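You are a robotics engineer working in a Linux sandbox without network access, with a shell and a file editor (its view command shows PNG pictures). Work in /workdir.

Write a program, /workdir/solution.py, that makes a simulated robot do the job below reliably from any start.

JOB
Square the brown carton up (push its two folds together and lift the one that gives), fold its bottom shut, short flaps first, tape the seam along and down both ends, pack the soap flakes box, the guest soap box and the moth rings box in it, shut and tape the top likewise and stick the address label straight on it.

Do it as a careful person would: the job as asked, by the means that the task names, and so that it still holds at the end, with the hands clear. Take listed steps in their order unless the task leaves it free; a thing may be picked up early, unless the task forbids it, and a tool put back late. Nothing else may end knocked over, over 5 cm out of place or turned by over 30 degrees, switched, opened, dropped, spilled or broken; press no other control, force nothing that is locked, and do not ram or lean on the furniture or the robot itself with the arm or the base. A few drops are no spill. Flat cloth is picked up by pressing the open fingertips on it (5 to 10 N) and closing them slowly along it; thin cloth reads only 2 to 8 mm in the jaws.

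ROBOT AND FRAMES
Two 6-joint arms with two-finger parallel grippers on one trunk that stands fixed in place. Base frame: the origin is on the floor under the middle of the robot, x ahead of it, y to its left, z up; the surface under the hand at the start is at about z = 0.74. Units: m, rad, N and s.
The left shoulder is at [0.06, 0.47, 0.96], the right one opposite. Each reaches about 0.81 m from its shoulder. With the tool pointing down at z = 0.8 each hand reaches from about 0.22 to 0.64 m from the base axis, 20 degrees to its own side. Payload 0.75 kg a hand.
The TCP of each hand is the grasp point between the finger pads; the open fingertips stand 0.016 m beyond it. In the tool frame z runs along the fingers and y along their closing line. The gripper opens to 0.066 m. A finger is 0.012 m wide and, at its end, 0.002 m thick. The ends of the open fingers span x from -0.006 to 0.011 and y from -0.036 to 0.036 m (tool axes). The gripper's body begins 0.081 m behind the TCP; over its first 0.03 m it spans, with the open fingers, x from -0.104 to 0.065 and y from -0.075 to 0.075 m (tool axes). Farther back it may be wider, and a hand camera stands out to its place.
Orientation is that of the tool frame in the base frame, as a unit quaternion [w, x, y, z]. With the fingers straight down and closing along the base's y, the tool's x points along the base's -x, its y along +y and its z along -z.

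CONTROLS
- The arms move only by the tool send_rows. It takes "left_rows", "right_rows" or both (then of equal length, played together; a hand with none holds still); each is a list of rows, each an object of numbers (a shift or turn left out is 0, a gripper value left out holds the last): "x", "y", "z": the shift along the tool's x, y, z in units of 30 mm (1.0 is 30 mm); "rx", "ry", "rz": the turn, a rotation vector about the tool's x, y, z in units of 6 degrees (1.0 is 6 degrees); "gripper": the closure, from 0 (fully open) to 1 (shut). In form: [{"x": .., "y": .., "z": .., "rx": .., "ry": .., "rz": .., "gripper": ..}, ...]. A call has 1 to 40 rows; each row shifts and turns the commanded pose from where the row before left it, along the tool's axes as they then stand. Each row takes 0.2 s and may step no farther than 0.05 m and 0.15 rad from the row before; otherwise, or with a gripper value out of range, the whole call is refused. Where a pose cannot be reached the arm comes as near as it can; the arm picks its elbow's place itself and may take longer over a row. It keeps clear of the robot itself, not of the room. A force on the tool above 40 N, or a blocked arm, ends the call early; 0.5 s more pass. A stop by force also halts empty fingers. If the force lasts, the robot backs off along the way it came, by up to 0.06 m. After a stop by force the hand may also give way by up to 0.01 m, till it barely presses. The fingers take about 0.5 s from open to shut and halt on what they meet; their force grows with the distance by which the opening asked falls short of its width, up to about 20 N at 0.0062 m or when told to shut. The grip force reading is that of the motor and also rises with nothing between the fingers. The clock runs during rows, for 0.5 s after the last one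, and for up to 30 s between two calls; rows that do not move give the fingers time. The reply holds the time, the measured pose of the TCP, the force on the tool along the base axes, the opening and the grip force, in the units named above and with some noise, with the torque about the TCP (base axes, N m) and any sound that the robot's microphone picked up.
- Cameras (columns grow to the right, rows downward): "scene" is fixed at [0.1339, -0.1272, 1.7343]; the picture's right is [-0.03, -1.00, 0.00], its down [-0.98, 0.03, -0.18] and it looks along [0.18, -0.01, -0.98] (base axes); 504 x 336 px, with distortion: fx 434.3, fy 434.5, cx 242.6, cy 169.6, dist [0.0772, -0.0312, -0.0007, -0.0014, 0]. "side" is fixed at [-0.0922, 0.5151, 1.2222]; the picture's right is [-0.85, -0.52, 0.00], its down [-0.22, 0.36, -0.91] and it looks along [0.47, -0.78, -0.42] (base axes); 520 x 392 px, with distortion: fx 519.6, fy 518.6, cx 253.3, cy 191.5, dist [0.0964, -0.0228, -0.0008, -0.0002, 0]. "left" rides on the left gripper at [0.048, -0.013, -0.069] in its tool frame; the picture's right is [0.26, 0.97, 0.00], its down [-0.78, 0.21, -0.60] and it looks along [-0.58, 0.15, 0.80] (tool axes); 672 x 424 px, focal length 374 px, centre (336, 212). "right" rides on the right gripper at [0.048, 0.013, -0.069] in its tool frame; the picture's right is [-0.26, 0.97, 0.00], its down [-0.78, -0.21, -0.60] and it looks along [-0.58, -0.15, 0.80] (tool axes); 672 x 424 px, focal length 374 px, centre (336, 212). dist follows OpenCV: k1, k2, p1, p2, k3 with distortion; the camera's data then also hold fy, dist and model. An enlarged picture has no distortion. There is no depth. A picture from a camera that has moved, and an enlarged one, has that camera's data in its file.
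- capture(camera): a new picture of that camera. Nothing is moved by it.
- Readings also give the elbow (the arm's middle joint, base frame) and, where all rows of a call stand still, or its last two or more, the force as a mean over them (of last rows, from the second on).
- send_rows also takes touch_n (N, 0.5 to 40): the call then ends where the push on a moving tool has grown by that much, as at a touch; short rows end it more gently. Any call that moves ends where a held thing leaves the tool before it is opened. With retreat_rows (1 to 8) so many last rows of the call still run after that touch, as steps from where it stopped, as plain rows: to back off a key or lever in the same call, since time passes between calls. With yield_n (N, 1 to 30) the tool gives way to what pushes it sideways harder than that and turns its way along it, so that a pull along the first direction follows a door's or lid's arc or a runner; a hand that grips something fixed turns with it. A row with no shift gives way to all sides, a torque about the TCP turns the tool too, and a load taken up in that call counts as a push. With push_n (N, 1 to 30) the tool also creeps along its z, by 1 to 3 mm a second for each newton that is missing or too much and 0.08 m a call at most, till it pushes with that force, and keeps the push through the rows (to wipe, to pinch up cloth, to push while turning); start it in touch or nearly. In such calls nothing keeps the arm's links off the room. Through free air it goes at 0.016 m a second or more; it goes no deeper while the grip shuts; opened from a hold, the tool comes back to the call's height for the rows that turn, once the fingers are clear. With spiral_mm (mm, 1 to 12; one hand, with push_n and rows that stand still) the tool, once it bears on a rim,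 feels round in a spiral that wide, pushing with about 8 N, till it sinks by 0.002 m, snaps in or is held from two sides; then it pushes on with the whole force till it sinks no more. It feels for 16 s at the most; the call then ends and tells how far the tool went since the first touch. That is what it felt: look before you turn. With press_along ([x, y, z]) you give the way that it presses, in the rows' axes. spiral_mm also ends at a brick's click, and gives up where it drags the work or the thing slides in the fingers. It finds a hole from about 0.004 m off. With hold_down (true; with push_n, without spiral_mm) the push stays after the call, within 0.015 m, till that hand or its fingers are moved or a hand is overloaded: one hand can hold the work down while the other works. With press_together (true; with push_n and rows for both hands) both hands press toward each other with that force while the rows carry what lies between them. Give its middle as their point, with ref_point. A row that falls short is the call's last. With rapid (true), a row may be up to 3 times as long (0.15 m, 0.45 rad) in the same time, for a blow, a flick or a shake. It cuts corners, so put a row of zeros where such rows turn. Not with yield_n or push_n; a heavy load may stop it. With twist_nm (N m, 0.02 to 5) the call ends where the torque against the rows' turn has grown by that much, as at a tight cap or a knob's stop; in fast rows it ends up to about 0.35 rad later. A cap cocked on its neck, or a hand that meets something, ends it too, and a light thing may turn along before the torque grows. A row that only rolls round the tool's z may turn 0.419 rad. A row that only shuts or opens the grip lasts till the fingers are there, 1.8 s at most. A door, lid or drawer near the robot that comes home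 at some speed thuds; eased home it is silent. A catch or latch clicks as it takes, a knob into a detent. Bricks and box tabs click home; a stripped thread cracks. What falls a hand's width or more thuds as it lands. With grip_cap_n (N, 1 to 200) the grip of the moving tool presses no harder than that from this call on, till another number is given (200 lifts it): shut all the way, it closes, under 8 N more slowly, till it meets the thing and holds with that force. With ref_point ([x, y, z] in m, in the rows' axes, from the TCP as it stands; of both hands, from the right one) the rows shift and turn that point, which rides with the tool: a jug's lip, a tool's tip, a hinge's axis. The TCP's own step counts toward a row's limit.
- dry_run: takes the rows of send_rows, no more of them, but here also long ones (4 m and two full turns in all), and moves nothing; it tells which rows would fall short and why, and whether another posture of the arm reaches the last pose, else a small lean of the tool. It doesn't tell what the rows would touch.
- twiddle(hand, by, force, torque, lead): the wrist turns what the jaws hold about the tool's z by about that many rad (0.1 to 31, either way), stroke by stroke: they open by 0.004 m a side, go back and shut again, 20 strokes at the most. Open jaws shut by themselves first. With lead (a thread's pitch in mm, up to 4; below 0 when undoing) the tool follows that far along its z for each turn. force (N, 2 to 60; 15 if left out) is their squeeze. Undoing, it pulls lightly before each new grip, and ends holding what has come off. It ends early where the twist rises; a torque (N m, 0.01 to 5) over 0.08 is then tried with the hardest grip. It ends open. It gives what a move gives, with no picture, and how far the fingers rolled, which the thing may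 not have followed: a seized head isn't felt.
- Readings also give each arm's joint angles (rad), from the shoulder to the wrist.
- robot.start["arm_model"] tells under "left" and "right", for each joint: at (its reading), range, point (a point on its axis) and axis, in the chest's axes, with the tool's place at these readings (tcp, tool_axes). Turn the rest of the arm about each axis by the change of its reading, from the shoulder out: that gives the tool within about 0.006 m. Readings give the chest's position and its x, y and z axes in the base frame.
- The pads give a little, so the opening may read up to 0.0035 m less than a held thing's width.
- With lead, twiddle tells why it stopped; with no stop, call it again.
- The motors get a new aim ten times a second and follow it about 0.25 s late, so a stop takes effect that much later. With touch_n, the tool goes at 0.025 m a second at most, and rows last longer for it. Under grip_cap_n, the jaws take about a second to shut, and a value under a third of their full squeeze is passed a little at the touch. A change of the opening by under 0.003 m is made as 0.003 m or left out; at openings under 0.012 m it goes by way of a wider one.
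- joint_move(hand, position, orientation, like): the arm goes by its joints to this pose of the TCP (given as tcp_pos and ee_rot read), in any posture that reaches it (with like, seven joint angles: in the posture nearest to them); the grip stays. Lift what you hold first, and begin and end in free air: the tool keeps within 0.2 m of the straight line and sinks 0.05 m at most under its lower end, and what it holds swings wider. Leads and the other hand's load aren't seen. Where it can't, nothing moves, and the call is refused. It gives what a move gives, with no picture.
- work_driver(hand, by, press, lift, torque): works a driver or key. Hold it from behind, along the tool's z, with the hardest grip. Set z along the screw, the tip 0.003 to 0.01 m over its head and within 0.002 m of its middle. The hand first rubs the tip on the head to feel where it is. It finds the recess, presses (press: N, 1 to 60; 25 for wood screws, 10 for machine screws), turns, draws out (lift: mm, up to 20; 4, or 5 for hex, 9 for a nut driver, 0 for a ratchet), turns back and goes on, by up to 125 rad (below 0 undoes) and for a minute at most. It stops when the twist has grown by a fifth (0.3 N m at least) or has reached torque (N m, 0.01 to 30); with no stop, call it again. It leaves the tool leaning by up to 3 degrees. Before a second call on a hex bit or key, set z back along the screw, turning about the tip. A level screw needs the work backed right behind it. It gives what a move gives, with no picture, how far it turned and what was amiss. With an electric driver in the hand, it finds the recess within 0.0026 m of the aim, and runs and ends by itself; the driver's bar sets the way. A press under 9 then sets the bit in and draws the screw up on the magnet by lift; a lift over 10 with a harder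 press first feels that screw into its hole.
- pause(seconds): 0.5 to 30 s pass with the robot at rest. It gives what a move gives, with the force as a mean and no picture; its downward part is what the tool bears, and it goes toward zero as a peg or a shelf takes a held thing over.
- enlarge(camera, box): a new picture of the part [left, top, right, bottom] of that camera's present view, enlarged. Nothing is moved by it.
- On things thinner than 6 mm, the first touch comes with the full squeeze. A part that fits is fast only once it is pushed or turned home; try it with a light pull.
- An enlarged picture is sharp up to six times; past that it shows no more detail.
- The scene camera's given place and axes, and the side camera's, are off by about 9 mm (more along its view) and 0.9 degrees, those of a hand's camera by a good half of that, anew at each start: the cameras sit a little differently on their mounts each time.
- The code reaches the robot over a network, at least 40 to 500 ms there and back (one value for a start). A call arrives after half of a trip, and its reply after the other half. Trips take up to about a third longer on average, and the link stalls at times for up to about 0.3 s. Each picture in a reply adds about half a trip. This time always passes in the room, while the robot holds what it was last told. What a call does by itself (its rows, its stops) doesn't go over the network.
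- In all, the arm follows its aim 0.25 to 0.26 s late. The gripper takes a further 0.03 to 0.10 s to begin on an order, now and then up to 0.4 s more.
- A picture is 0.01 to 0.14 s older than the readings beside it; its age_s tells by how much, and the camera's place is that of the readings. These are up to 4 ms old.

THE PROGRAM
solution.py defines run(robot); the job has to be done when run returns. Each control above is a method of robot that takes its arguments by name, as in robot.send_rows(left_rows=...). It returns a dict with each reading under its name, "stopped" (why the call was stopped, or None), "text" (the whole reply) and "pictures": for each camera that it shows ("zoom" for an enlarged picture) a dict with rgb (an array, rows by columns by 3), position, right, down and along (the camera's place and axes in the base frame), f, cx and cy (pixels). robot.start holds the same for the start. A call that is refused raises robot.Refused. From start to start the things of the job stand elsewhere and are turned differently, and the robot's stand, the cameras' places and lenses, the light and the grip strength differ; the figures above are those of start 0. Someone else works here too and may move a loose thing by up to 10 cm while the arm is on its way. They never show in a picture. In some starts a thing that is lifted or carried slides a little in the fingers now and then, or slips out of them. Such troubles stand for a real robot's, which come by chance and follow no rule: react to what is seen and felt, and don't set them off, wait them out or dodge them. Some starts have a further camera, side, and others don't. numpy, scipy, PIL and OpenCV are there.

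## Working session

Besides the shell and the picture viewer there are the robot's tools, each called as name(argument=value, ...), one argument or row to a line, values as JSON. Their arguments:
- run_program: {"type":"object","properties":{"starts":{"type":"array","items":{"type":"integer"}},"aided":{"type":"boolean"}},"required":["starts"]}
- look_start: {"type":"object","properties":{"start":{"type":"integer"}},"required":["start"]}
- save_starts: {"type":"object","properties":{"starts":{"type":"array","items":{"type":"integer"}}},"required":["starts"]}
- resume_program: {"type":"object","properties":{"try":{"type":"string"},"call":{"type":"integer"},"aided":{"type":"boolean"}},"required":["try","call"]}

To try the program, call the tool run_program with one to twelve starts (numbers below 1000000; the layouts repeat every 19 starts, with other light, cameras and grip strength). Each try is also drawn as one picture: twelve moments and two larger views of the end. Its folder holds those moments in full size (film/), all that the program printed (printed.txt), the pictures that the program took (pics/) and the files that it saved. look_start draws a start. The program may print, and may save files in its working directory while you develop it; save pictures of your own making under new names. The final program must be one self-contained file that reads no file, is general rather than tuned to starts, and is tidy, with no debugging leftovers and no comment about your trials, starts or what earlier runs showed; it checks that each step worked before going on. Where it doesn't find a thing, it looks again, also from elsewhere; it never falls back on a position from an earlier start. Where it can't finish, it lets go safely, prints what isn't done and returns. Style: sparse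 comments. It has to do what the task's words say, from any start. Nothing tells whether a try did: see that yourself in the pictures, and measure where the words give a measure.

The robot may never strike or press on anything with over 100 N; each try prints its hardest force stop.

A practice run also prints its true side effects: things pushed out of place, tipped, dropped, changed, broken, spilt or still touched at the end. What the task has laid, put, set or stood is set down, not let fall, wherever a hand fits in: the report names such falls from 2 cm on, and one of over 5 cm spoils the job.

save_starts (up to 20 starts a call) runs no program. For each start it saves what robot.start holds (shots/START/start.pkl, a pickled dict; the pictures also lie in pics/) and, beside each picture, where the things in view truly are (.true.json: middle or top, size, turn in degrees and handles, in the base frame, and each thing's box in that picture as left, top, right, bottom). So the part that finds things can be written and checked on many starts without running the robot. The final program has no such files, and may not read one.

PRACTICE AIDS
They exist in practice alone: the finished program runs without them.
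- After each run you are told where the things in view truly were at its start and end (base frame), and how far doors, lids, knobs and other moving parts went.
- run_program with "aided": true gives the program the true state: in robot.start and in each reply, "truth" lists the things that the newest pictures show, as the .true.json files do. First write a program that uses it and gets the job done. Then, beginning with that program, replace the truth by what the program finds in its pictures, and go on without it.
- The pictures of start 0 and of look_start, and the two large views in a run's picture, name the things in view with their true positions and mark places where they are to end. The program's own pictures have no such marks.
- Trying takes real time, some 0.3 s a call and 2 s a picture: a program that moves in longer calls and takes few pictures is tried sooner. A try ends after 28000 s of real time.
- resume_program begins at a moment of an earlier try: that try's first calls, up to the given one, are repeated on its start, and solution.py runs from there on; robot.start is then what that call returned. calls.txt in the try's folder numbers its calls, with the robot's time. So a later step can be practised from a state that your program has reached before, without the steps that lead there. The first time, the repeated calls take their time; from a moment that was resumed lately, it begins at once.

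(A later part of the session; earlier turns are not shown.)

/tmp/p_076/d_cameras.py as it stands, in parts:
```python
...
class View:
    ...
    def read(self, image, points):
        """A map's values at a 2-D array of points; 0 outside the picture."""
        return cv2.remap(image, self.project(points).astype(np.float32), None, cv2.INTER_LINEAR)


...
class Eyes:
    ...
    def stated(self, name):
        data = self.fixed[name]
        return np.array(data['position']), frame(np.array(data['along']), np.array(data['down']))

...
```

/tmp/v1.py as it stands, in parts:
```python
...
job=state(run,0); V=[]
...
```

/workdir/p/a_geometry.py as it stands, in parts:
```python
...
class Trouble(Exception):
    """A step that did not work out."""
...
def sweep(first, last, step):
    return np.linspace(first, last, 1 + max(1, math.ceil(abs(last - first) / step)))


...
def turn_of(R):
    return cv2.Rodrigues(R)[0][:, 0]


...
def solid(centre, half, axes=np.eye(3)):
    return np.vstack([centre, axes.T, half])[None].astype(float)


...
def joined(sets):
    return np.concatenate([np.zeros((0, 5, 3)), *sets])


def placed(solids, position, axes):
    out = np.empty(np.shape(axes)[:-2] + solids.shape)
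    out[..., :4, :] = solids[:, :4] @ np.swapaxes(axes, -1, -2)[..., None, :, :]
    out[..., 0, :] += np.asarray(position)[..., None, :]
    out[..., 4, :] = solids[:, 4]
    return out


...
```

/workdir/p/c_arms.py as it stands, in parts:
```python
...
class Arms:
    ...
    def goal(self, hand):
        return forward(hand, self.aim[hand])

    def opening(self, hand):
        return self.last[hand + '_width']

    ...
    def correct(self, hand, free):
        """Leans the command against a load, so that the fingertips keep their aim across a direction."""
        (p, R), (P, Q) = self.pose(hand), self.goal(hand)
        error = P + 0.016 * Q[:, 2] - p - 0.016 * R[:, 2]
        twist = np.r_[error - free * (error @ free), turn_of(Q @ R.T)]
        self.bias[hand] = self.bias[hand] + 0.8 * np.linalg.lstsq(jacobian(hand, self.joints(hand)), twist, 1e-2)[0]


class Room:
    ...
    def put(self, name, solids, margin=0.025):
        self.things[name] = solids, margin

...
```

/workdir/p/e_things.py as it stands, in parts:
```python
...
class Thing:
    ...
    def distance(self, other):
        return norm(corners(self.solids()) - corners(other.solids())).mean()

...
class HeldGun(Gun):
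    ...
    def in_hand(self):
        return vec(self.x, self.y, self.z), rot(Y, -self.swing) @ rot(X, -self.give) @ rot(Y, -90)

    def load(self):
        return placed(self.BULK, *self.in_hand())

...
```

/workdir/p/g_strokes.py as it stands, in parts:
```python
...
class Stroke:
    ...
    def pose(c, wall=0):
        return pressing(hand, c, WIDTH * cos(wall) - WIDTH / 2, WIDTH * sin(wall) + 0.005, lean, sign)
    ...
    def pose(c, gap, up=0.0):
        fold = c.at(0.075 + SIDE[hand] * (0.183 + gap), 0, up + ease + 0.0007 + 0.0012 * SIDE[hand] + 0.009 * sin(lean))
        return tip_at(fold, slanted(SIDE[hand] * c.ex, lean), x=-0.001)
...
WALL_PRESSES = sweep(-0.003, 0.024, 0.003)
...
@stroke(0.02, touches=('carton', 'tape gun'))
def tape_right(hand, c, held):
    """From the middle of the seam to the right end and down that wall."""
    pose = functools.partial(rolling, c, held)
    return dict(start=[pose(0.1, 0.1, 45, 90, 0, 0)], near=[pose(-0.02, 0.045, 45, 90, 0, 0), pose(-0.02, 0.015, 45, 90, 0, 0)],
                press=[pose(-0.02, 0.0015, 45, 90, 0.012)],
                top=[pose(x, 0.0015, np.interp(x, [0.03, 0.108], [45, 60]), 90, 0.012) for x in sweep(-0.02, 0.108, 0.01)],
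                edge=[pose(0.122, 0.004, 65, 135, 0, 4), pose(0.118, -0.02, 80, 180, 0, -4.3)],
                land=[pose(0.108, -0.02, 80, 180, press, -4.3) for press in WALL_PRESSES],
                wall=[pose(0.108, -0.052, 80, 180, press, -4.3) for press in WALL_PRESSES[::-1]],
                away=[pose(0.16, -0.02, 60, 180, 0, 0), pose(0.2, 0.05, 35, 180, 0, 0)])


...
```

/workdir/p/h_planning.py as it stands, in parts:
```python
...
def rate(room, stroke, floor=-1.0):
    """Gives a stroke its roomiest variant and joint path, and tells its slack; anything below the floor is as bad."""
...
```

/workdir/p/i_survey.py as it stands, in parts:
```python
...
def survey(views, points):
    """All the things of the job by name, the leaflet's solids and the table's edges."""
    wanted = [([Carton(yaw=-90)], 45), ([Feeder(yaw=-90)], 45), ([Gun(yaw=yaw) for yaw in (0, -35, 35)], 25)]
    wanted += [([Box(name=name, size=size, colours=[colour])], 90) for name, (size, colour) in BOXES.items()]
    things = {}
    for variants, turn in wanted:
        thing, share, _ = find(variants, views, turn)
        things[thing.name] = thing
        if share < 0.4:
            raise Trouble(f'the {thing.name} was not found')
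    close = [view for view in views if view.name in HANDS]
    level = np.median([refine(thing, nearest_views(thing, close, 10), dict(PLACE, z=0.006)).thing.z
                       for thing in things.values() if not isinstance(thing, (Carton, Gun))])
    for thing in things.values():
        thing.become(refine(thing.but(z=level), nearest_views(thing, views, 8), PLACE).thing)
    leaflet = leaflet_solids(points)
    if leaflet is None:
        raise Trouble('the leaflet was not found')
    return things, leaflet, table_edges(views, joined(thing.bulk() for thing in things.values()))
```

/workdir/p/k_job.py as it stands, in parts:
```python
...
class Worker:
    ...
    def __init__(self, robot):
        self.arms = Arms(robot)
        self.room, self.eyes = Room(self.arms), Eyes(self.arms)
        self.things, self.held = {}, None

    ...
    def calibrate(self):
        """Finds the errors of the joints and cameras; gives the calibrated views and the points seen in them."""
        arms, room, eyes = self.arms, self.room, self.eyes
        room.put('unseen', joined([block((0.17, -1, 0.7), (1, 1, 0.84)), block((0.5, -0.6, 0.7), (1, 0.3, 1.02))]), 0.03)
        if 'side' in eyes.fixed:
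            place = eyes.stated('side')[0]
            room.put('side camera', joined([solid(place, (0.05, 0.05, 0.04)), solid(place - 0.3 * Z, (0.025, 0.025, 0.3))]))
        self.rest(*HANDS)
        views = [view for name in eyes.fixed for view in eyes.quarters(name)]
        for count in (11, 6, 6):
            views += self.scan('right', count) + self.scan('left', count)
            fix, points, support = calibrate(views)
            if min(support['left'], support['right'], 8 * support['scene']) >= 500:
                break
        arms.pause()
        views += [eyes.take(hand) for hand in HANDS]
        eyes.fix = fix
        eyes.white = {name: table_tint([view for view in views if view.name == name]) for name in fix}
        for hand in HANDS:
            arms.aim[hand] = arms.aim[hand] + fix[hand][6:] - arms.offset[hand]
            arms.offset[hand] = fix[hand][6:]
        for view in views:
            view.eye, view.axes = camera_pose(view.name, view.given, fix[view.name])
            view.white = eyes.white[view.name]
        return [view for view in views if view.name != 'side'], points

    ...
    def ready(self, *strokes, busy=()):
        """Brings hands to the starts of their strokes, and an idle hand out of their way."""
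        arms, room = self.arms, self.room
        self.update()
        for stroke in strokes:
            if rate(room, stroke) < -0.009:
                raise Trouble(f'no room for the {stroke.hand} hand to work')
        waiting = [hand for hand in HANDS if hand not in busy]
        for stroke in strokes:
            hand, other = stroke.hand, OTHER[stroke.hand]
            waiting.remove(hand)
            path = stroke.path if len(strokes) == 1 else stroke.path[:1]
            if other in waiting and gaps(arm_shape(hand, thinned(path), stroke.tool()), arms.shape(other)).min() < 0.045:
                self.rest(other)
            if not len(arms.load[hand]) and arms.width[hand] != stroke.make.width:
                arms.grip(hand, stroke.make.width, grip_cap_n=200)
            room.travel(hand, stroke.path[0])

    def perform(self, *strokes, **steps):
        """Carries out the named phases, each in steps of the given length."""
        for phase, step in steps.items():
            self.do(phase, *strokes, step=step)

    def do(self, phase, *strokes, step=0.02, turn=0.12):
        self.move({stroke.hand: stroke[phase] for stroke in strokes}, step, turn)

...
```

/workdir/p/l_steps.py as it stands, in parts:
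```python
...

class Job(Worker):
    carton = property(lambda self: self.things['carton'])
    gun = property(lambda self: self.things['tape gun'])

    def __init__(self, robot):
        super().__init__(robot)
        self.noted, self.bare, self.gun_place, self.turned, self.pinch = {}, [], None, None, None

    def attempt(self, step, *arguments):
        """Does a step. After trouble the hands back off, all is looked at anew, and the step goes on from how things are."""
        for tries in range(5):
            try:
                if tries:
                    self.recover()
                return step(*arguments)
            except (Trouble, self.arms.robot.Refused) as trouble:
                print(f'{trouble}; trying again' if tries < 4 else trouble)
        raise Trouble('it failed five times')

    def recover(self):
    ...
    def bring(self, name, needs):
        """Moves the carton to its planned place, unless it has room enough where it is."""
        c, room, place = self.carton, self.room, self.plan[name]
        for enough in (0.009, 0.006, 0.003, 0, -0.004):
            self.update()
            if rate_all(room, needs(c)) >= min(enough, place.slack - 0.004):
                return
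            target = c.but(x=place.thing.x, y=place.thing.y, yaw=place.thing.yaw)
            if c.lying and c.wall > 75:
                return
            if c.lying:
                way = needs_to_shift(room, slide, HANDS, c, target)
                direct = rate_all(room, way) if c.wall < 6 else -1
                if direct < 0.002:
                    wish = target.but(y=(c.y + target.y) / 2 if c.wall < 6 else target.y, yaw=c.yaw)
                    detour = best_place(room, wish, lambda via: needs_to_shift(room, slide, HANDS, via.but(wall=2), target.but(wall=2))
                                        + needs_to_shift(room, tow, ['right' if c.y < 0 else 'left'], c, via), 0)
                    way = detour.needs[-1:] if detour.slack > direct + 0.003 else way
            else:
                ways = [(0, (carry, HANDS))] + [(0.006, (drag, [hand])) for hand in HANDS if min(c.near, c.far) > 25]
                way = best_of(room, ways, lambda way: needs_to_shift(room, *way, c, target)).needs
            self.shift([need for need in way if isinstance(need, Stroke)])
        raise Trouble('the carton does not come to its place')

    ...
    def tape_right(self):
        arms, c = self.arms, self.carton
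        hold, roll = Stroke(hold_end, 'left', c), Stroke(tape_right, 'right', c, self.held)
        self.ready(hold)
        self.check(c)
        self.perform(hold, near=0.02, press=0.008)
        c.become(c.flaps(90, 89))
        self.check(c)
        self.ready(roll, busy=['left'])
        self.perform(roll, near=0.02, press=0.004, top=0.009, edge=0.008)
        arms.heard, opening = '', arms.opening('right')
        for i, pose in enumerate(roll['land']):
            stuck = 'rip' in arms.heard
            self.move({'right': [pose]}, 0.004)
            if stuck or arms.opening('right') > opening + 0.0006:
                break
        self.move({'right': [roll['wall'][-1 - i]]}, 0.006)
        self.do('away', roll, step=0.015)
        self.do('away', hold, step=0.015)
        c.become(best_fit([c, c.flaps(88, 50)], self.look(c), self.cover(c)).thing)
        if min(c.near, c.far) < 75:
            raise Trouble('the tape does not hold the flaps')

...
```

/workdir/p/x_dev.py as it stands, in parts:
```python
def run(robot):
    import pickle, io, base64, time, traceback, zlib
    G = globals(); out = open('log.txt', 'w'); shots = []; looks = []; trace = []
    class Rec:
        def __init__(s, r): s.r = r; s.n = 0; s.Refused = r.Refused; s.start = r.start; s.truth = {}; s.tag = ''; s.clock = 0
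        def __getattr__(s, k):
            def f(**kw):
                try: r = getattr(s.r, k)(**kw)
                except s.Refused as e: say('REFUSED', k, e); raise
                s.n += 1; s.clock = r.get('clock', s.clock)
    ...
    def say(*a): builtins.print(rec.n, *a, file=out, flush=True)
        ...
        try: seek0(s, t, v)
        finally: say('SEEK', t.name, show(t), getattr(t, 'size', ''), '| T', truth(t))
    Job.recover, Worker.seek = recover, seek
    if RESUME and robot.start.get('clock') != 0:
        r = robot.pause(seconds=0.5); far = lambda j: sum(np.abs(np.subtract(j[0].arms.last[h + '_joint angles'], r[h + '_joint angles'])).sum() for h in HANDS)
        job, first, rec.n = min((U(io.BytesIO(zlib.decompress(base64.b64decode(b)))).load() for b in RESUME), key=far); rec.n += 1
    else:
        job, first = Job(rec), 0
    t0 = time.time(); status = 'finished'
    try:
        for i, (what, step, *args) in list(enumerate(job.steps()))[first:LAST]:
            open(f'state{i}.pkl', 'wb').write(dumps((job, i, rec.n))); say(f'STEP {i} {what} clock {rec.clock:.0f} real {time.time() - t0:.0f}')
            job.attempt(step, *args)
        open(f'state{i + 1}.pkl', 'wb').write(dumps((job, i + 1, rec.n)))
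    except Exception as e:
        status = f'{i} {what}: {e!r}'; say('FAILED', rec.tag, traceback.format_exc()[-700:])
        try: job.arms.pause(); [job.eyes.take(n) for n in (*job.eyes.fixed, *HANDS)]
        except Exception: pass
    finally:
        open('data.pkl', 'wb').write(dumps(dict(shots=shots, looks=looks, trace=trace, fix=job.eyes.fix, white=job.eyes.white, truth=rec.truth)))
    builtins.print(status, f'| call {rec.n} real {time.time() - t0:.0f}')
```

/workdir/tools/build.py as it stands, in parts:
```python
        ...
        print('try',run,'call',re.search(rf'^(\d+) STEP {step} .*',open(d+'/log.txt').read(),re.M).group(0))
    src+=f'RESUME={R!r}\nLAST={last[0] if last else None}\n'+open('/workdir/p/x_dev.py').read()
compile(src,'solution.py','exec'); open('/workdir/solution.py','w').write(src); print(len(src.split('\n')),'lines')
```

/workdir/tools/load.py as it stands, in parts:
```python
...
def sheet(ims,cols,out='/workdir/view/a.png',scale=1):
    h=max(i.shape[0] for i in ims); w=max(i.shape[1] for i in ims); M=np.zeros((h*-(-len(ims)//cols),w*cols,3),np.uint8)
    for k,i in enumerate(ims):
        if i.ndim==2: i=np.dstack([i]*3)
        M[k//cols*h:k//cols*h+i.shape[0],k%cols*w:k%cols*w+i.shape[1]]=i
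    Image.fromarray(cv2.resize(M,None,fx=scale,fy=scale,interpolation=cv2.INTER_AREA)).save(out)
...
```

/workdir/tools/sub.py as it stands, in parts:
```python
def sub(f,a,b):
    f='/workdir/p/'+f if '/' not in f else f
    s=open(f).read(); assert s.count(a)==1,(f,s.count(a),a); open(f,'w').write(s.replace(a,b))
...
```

View /workdir/runs/094_start68/film.png

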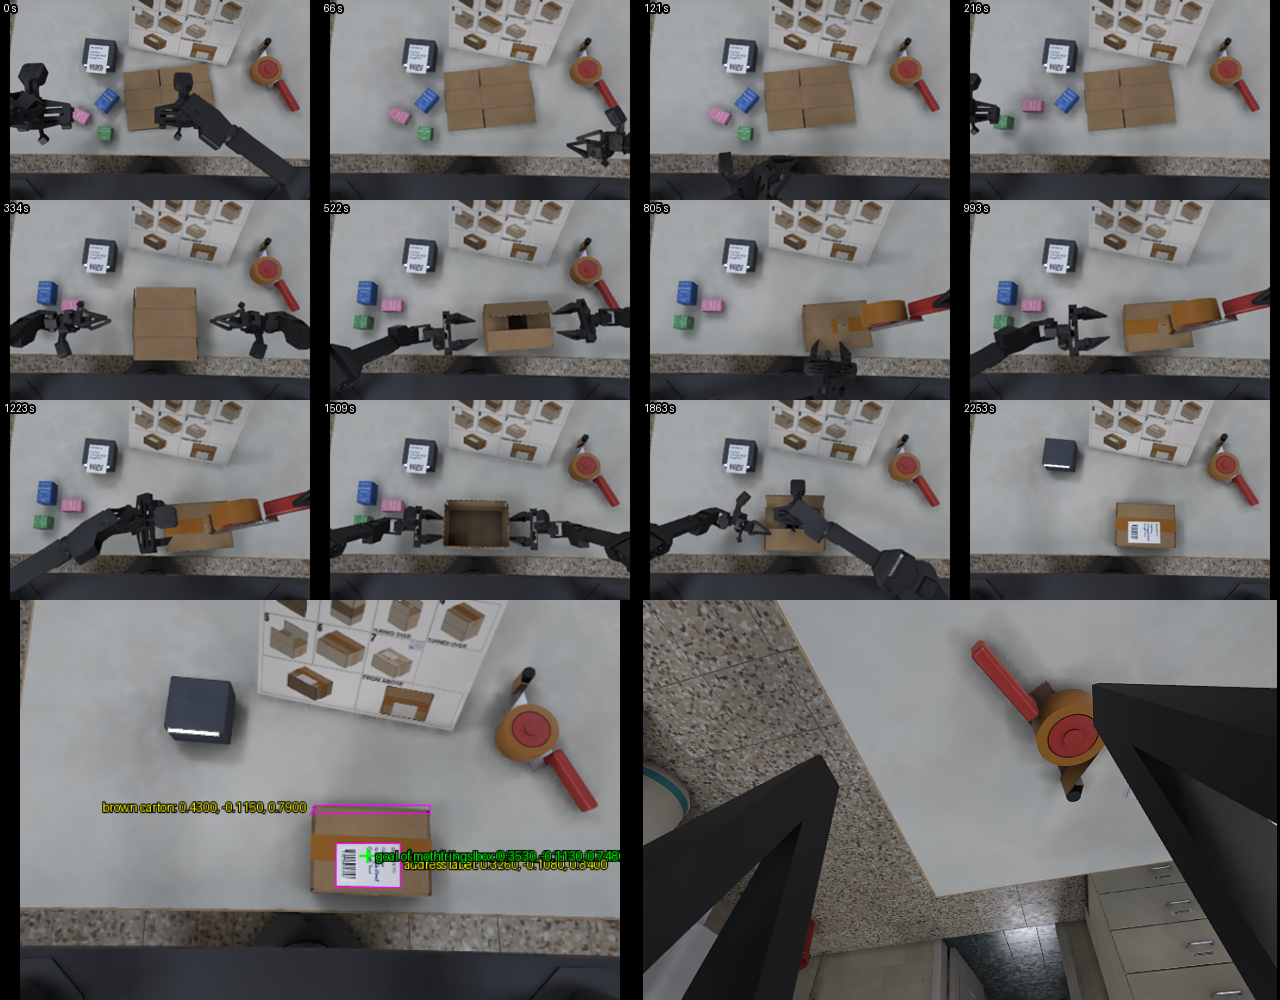

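```bash
cd /workdir && sed -n '/^class Thing/,/^class Box/p' p/e_things.py; sed -n '/^class HeldGun/,/^SIDES/p' p/e_things.py | head -50
```

```text
class Thing:
    """A model that can be fitted to pictures: a shape(), a colour for each of its solids, a place and a turn.

    z is the level of what it stands on, height that of its origin above it; doubts are the values that a look may change.
    """
    x = y = yaw = height = 0.0
    z, doubts = TABLE, PLACE

    def __init__(self, **values):
        vars(self).update(values)

    def but(self, **values):
        return type(self)(**{**vars(self), **values})

    def become(self, other, **values):
        vars(self).update(vars(other), **values)

    @property
    def axes(self):
        return np.array([self.ex, self.ey, Z]).T

    @property
    def ex(self):
        return vec(cos(self.yaw), sin(self.yaw), 0)

    @property
    def ey(self):
        return vec(-sin(self.yaw), cos(self.yaw), 0)

    def at(self, x=0.0, y=0.0, z=0.0):
        return vec(self.x, self.y, self.z + self.height) + self.axes @ vec(x, y, z)

    def solids(self):
        return placed(self.shape(), self.at(), self.axes)

    def bulk(self):
        return self.solids()

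    def screen(self):
        """Parts that are not fitted but hide others."""
        return NOTHING

    def middle(self):
        return self.solids()[:, 0].mean(0)

    def distance(self, other):
        return norm(corners(self.solids()) - corners(other.solids())).mean()

    def variants(self):
        """How the thing may lie when it has to be looked for anew."""
        return [self]

    def towards(self, other, share):
        return self.but(**{key: getattr(self, key) + share * (getattr(other, key) - getattr(self, key))
                           for key in ('x', 'y', 'yaw')})


class Box(Thing):
class HeldGun(Gun):
    """The gun hanging from the right hand: x, y, z are in the tool's frame; it swings about y and gives about x."""
    z = swing = give = 0.0
    tool, doubts = (0 * Z, np.eye(3)), dict(x=0.002, z=0.005, swing=4, give=2)

    def in_hand(self):
        return vec(self.x, self.y, self.z), rot(Y, -self.swing) @ rot(X, -self.give) @ rot(Y, -90)

    def load(self):
        return placed(self.BULK, *self.in_hand())

    def solids(self):
        return placed(placed(self.shape(), *self.in_hand()), *self.tool)


@functools.lru_cache(64)
def carton_shape(lying, wall, legs, *flaps):
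    slant = vec(cos(wall), sin(wall), 0)
    first = vec(-LENGTH / 2, BOARD, 0) if lying else -LENGTH / 2 * X - WIDTH / 2 * slant
    folds = [first, first + LENGTH * X, first + LENGTH * X + WIDTH * slant, first + WIDTH * slant, first]
    upper = HEIGHT / 2 if lying else 0
    parts = []
    for side, flap, a, b in zip(SIDES, flaps, folds, folds[1:]):
        along, long = unit(b - a), side in ('near', 'far')
        out, half = cross(along, Z), norm(b - a) / 2
        middle = (a + b) / 2 + out * BOARD / 2 + (upper - HEIGHT / 2) * Z
        parts.append(solid(middle, (half + BOARD * long, BOARD / 2, HEIGHT / 2), np.column_stack([along, out, Z])))
        for up, angle in ((Z, flap), (-Z, legs)):
            way = up * cos(angle) - out * sin(angle)
            hinge = middle + up * (HEIGHT / 2 - (0 if long else 0.0035))
            parts.append(solid(hinge + way * FLAP / 2, (half - 0.001, BOARD / 2, FLAP / 2),
                               np.column_stack([along, cross(way, along), way])))
    return placed(joined(parts), 0 * Z, rot(X, 90 * lying))


class Carton(Thing):
    """x points to the right. Lying, the origin is on the table under the lowest wall; standing, amid the upper opening.

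    The named flaps are those of the end being worked on, from 0 (straight on) to 90 (folded); legs are the other four.
    """
    name, colours = 'carton', [CARD] * 12
    lying, wall, legs = True, 2.0, 0.0
    near = right = far = left = 0.0

    @property
    def height(self):
        return 0 if self.lying else 0.098 if self.legs else 0.172

    @property
    def doubts(self):
```

```bash
cd /workdir && cat > /tmp/v2.py <<'EOF'
exec(open('/workdir/tools/load.py').read())
ims=[]
for d in sorted(glob.glob('/workdir/runs/0[789]*_start*'))[::-1]:
    try: s=np.array(json.load(open(d+'/pics/000_side.json'))['position'])
    except Exception: continue
    best=None
    for f in glob.glob(d+'/pics/*_left.json')+glob.glob(d+'/pics/*_right.json')+glob.glob(d+'/pics/000_scene.json'):
        p=json.load(open(f)); A=np.array([p['right'],p['down'],p['along']]); l=A@(s-p['position'])
        if l[2]>0.1:
            u=np.array([p['cx'],p['cy']])+p['f']*l[:2]/l[2]
            m=min(u[0],u[1],2*p['cx']-u[0],2*p['cy']-u[1])
            if m>15 and (best is None or m>best[0]): best=m,f,u,l[2]
    if best:
        im=np.array(Image.open(best[1][:-4]+'png').convert('RGB')); cv2.circle(im,tuple(int(a) for a in best[2]),25,(0,255,0),1); ims.append(im); print(best[1][14:],s,best[3])
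    if len(ims)==4: break
sheet(ims,2,scale=0.8)
EOF
OMP_NUM_THREADS=1 python /tmp/v2.py
```

```text
094_start74/pics/511_right.json [0.038 0.714 1.217] 0.9578770600000001
094_start73/pics/238_left.json [ 0.222 -0.955  1.101] 1.1293037800000003
094_start71/pics/237_left.json [ 0.172 -0.842  1.1  ] 1.0903414699999998
094_start69/pics/288_left.json [ 0.032 -0.847  1.141] 1.05327561
```

View /workdir/view/a.png

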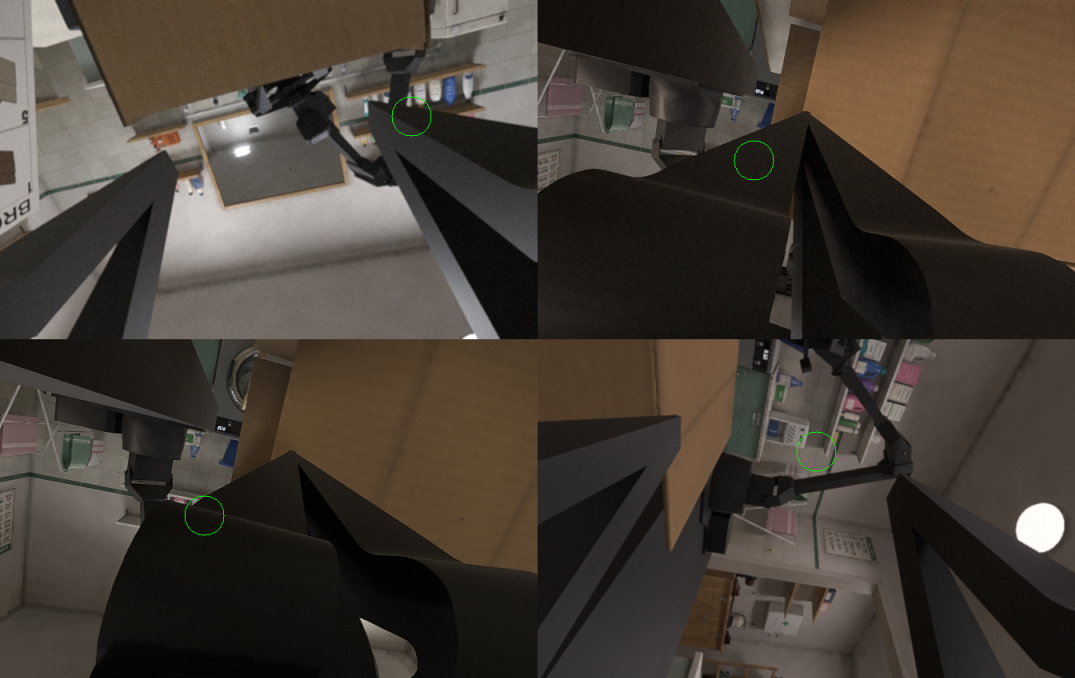

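```bash
cd /workdir && cat > /tmp/e1.py <<'EOF'
exec(open('/workdir/tools/sub.py').read())
sub('k_job.py',"""            place = eyes.stated('side')[0]
            room.put('side camera', joined([solid(place, (0.05, 0.05, 0.04)), solid(place - 0.3 * Z, (0.025, 0.025, 0.3))]))
""","""            room.put('side camera', solid(eyes.stated('side')[0], (0.02, 0.02, 0.02)), 0.015)
""")
sub('k_job.py',"self.things, self.held = {}, None","self.things, self.held, self.tries = {}, None, 0")
sub('k_job.py',"if rate(room, stroke) < -0.009:","if rate(room, stroke) < max(-0.009 - 0.005 * self.tries, -0.02):")
sub('l_steps.py',"""        for tries in range(5):
            try:
                if tries:
                    self.recover()
                return step(*arguments)
            except (Trouble, self.arms.robot.Refused) as trouble:
                print(f'{trouble}; trying again' if tries < 4 else trouble)
        raise Trouble('it failed five times')
""","""        for self.tries in range(TRIES):
            try:
                if self.tries:
                    self.recover()
                return step(*arguments)
            except (Trouble, self.arms.robot.Refused) as trouble:
                print(f'Try {self.tries + 1} of {TRIES}: {trouble}.')
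        raise Trouble('every try failed')
""")
sub('l_steps.py',"class Job(Worker):","TRIES = 6\n\n\nclass Job(Worker):")
sub('l_steps.py',"""            if c.lying and c.wall > 75:
                return
""","""            if c.lying and c.wall > 75 or enough < 0.009 and c.distance(target) < 0.005:
                return
""")
sub('i_survey.py',"""        things[thing.name] = thing
""","""        things[thing.name] = thing
        for view in views:
            view.maps.clear()
""")
sub('c_arms.py',"""    def opening(self, hand):""","""    def lag(self, hand, point):
        \"\"\"How far a point that rides with the tool is from where it is aimed.\"\"\"
        (p, R), (P, Q) = self.pose(hand), self.goal(hand)
        return p - P + (R - Q) @ point

    def opening(self, hand):""")
sub('c_arms.py',"""        (p, R), (P, Q) = self.pose(hand), self.goal(hand)
        error = P + 0.016 * Q[:, 2] - p - 0.016 * R[:, 2]
        twist = np.r_[error - free * (error @ free), turn_of(Q @ R.T)]
""","""        error = -self.lag(hand, 0.016 * Z)
        twist = np.r_[error - free * (error @ free), turn_of(self.goal(hand)[1] @ self.pose(hand)[1].T)]
""")
sub('e_things.py',"""    def load(self):
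        return placed(self.BULK""","""    def roller(self):
        origin, turn = self.in_hand()
        return origin + turn @ self.ROLLER

    def load(self):
        return placed(self.BULK""")
sub('g_strokes.py',"def tape_right(hand, c, held):","def tape_right(hand, c, held, press=0.012):")
sub('g_strokes.py',"""                press=[pose(-0.02, 0.0015, 45, 90, 0.012)],
                top=[pose(x, 0.0015, np.interp(x, [0.03, 0.108], [45, 60]), 90, 0.012) for x in sweep(-0.02, 0.108, 0.01)],""",
"""                press=[pose(-0.02, 0.0015, 45, 90, press)],
                top=[pose(x, 0.0015, np.interp(x, [0.03, 0.108], [45, 60]), 90, press) for x in sweep(-0.02, 0.108, 0.01)],""")
sub('g_strokes.py',"""land=[pose(0.108, -0.02, 80, 180, press, -4.3) for press in WALL_PRESSES],""","""land=[pose(0.108, -0.02, 80, 180, push, -4.3) for push in WALL_PRESSES],""")
sub('g_strokes.py',"""wall=[pose(0.108, -0.052, 80, 180, press, -4.3) for press in WALL_PRESSES[::-1]],""","""wall=[pose(0.108, -0.052, 80, 180, push, -4.3) for push in WALL_PRESSES[::-1]],""")
sub('l_steps.py',"""        self.perform(roll, near=0.02, press=0.004, top=0.009, edge=0.008)
""","""        self.do('near', roll)
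        free = arms.lag('right', self.held.roller())
        self.do('press', roll, step=0.004)
        # The less the carton holds the roller back, the deeper it has to press.
        roll.variant = dict(press=0.012 + np.clip(0.0135 - (arms.lag('right', self.held.roller()) - free)[2], 0, 0.006))
        self.perform(roll, top=0.009, edge=0.008)
""")
sub('x_dev.py',"""    builtins.print(status, f'| call {rec.n} real {time.time() - t0:.0f}')""","""    builtins.print(status, f'| call {rec.n} real {time.time() - t0:.0f} MB {resource.getrusage(0).ru_maxrss // 1024}')""")
sub('x_dev.py',"import pickle, io,","import resource, pickle, io,")
sub('x_dev.py',"""real {time.time() - t0:.0f}')
            job.attempt""","""real {time.time() - t0:.0f} MB {resource.getrusage(0).ru_maxrss // 1024}')
            job.attempt""")
sub('x_dev.py',"""    t0 = time.time(); status""","""    say('LIMITS', *(resource.getrlimit(k) for k in (resource.RLIMIT_AS, resource.RLIMIT_DATA, resource.RLIMIT_CPU)))
    t0 = time.time(); status""")
EOF
python /tmp/e1.py && OMP_NUM_THREADS=1 timeout 400 python /tmp/v1.py 094_start72 2>&1 | tail -3 | cut -c1-200; cat tools/build.py
```

```text
('guest soap box', np.float64(0.87)) 18 s 472 MB
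('moth rings box', np.float64(0.94)) 18 s 472 MB
done 20 s 544 MB
"""build.py final | dev [LAST] [RUN:STEP ...]"""
import sys,glob,base64,zlib,re
a=sys.argv[1:]; src=''.join(open(f).read() for f in sorted(glob.glob('/workdir/p/[a-l]_*.py')))
if a[0]=='final': src+=open('/workdir/p/m_run.py').read()
else:
    R=[]; last=[x for x in a[1:] if ':' not in x]
    for run,step in (x.split(':') for x in a[1:] if ':' in x):
        d=f'/workdir/runs/{run}'; R.append(base64.b64encode(zlib.compress(open(f'{d}/state{step}.pkl','rb').read())).decode())
        print('try',run,'call',re.search(rf'^(\d+) STEP {step} .*',open(d+'/log.txt').read(),re.M).group(0))
    src+=f'RESUME={R!r}\nLAST={last[0] if last else None}\n'+open('/workdir/p/x_dev.py').read()
compile(src,'solution.py','exec'); open('/workdir/solution.py','w').write(src); print(len(src.split('\n')),'lines')
```

```bash
cd /workdir && python tools/build.py dev && OMP_NUM_THREADS=1 python tools/smoke.py 5 2>&1 | tail -4 | cut -c1-200; cat /tmp/smoke/log.txt | grep -c .
```

```text
2695 lines
finished | call 725 real 12 MB 97
calls 726
584
```

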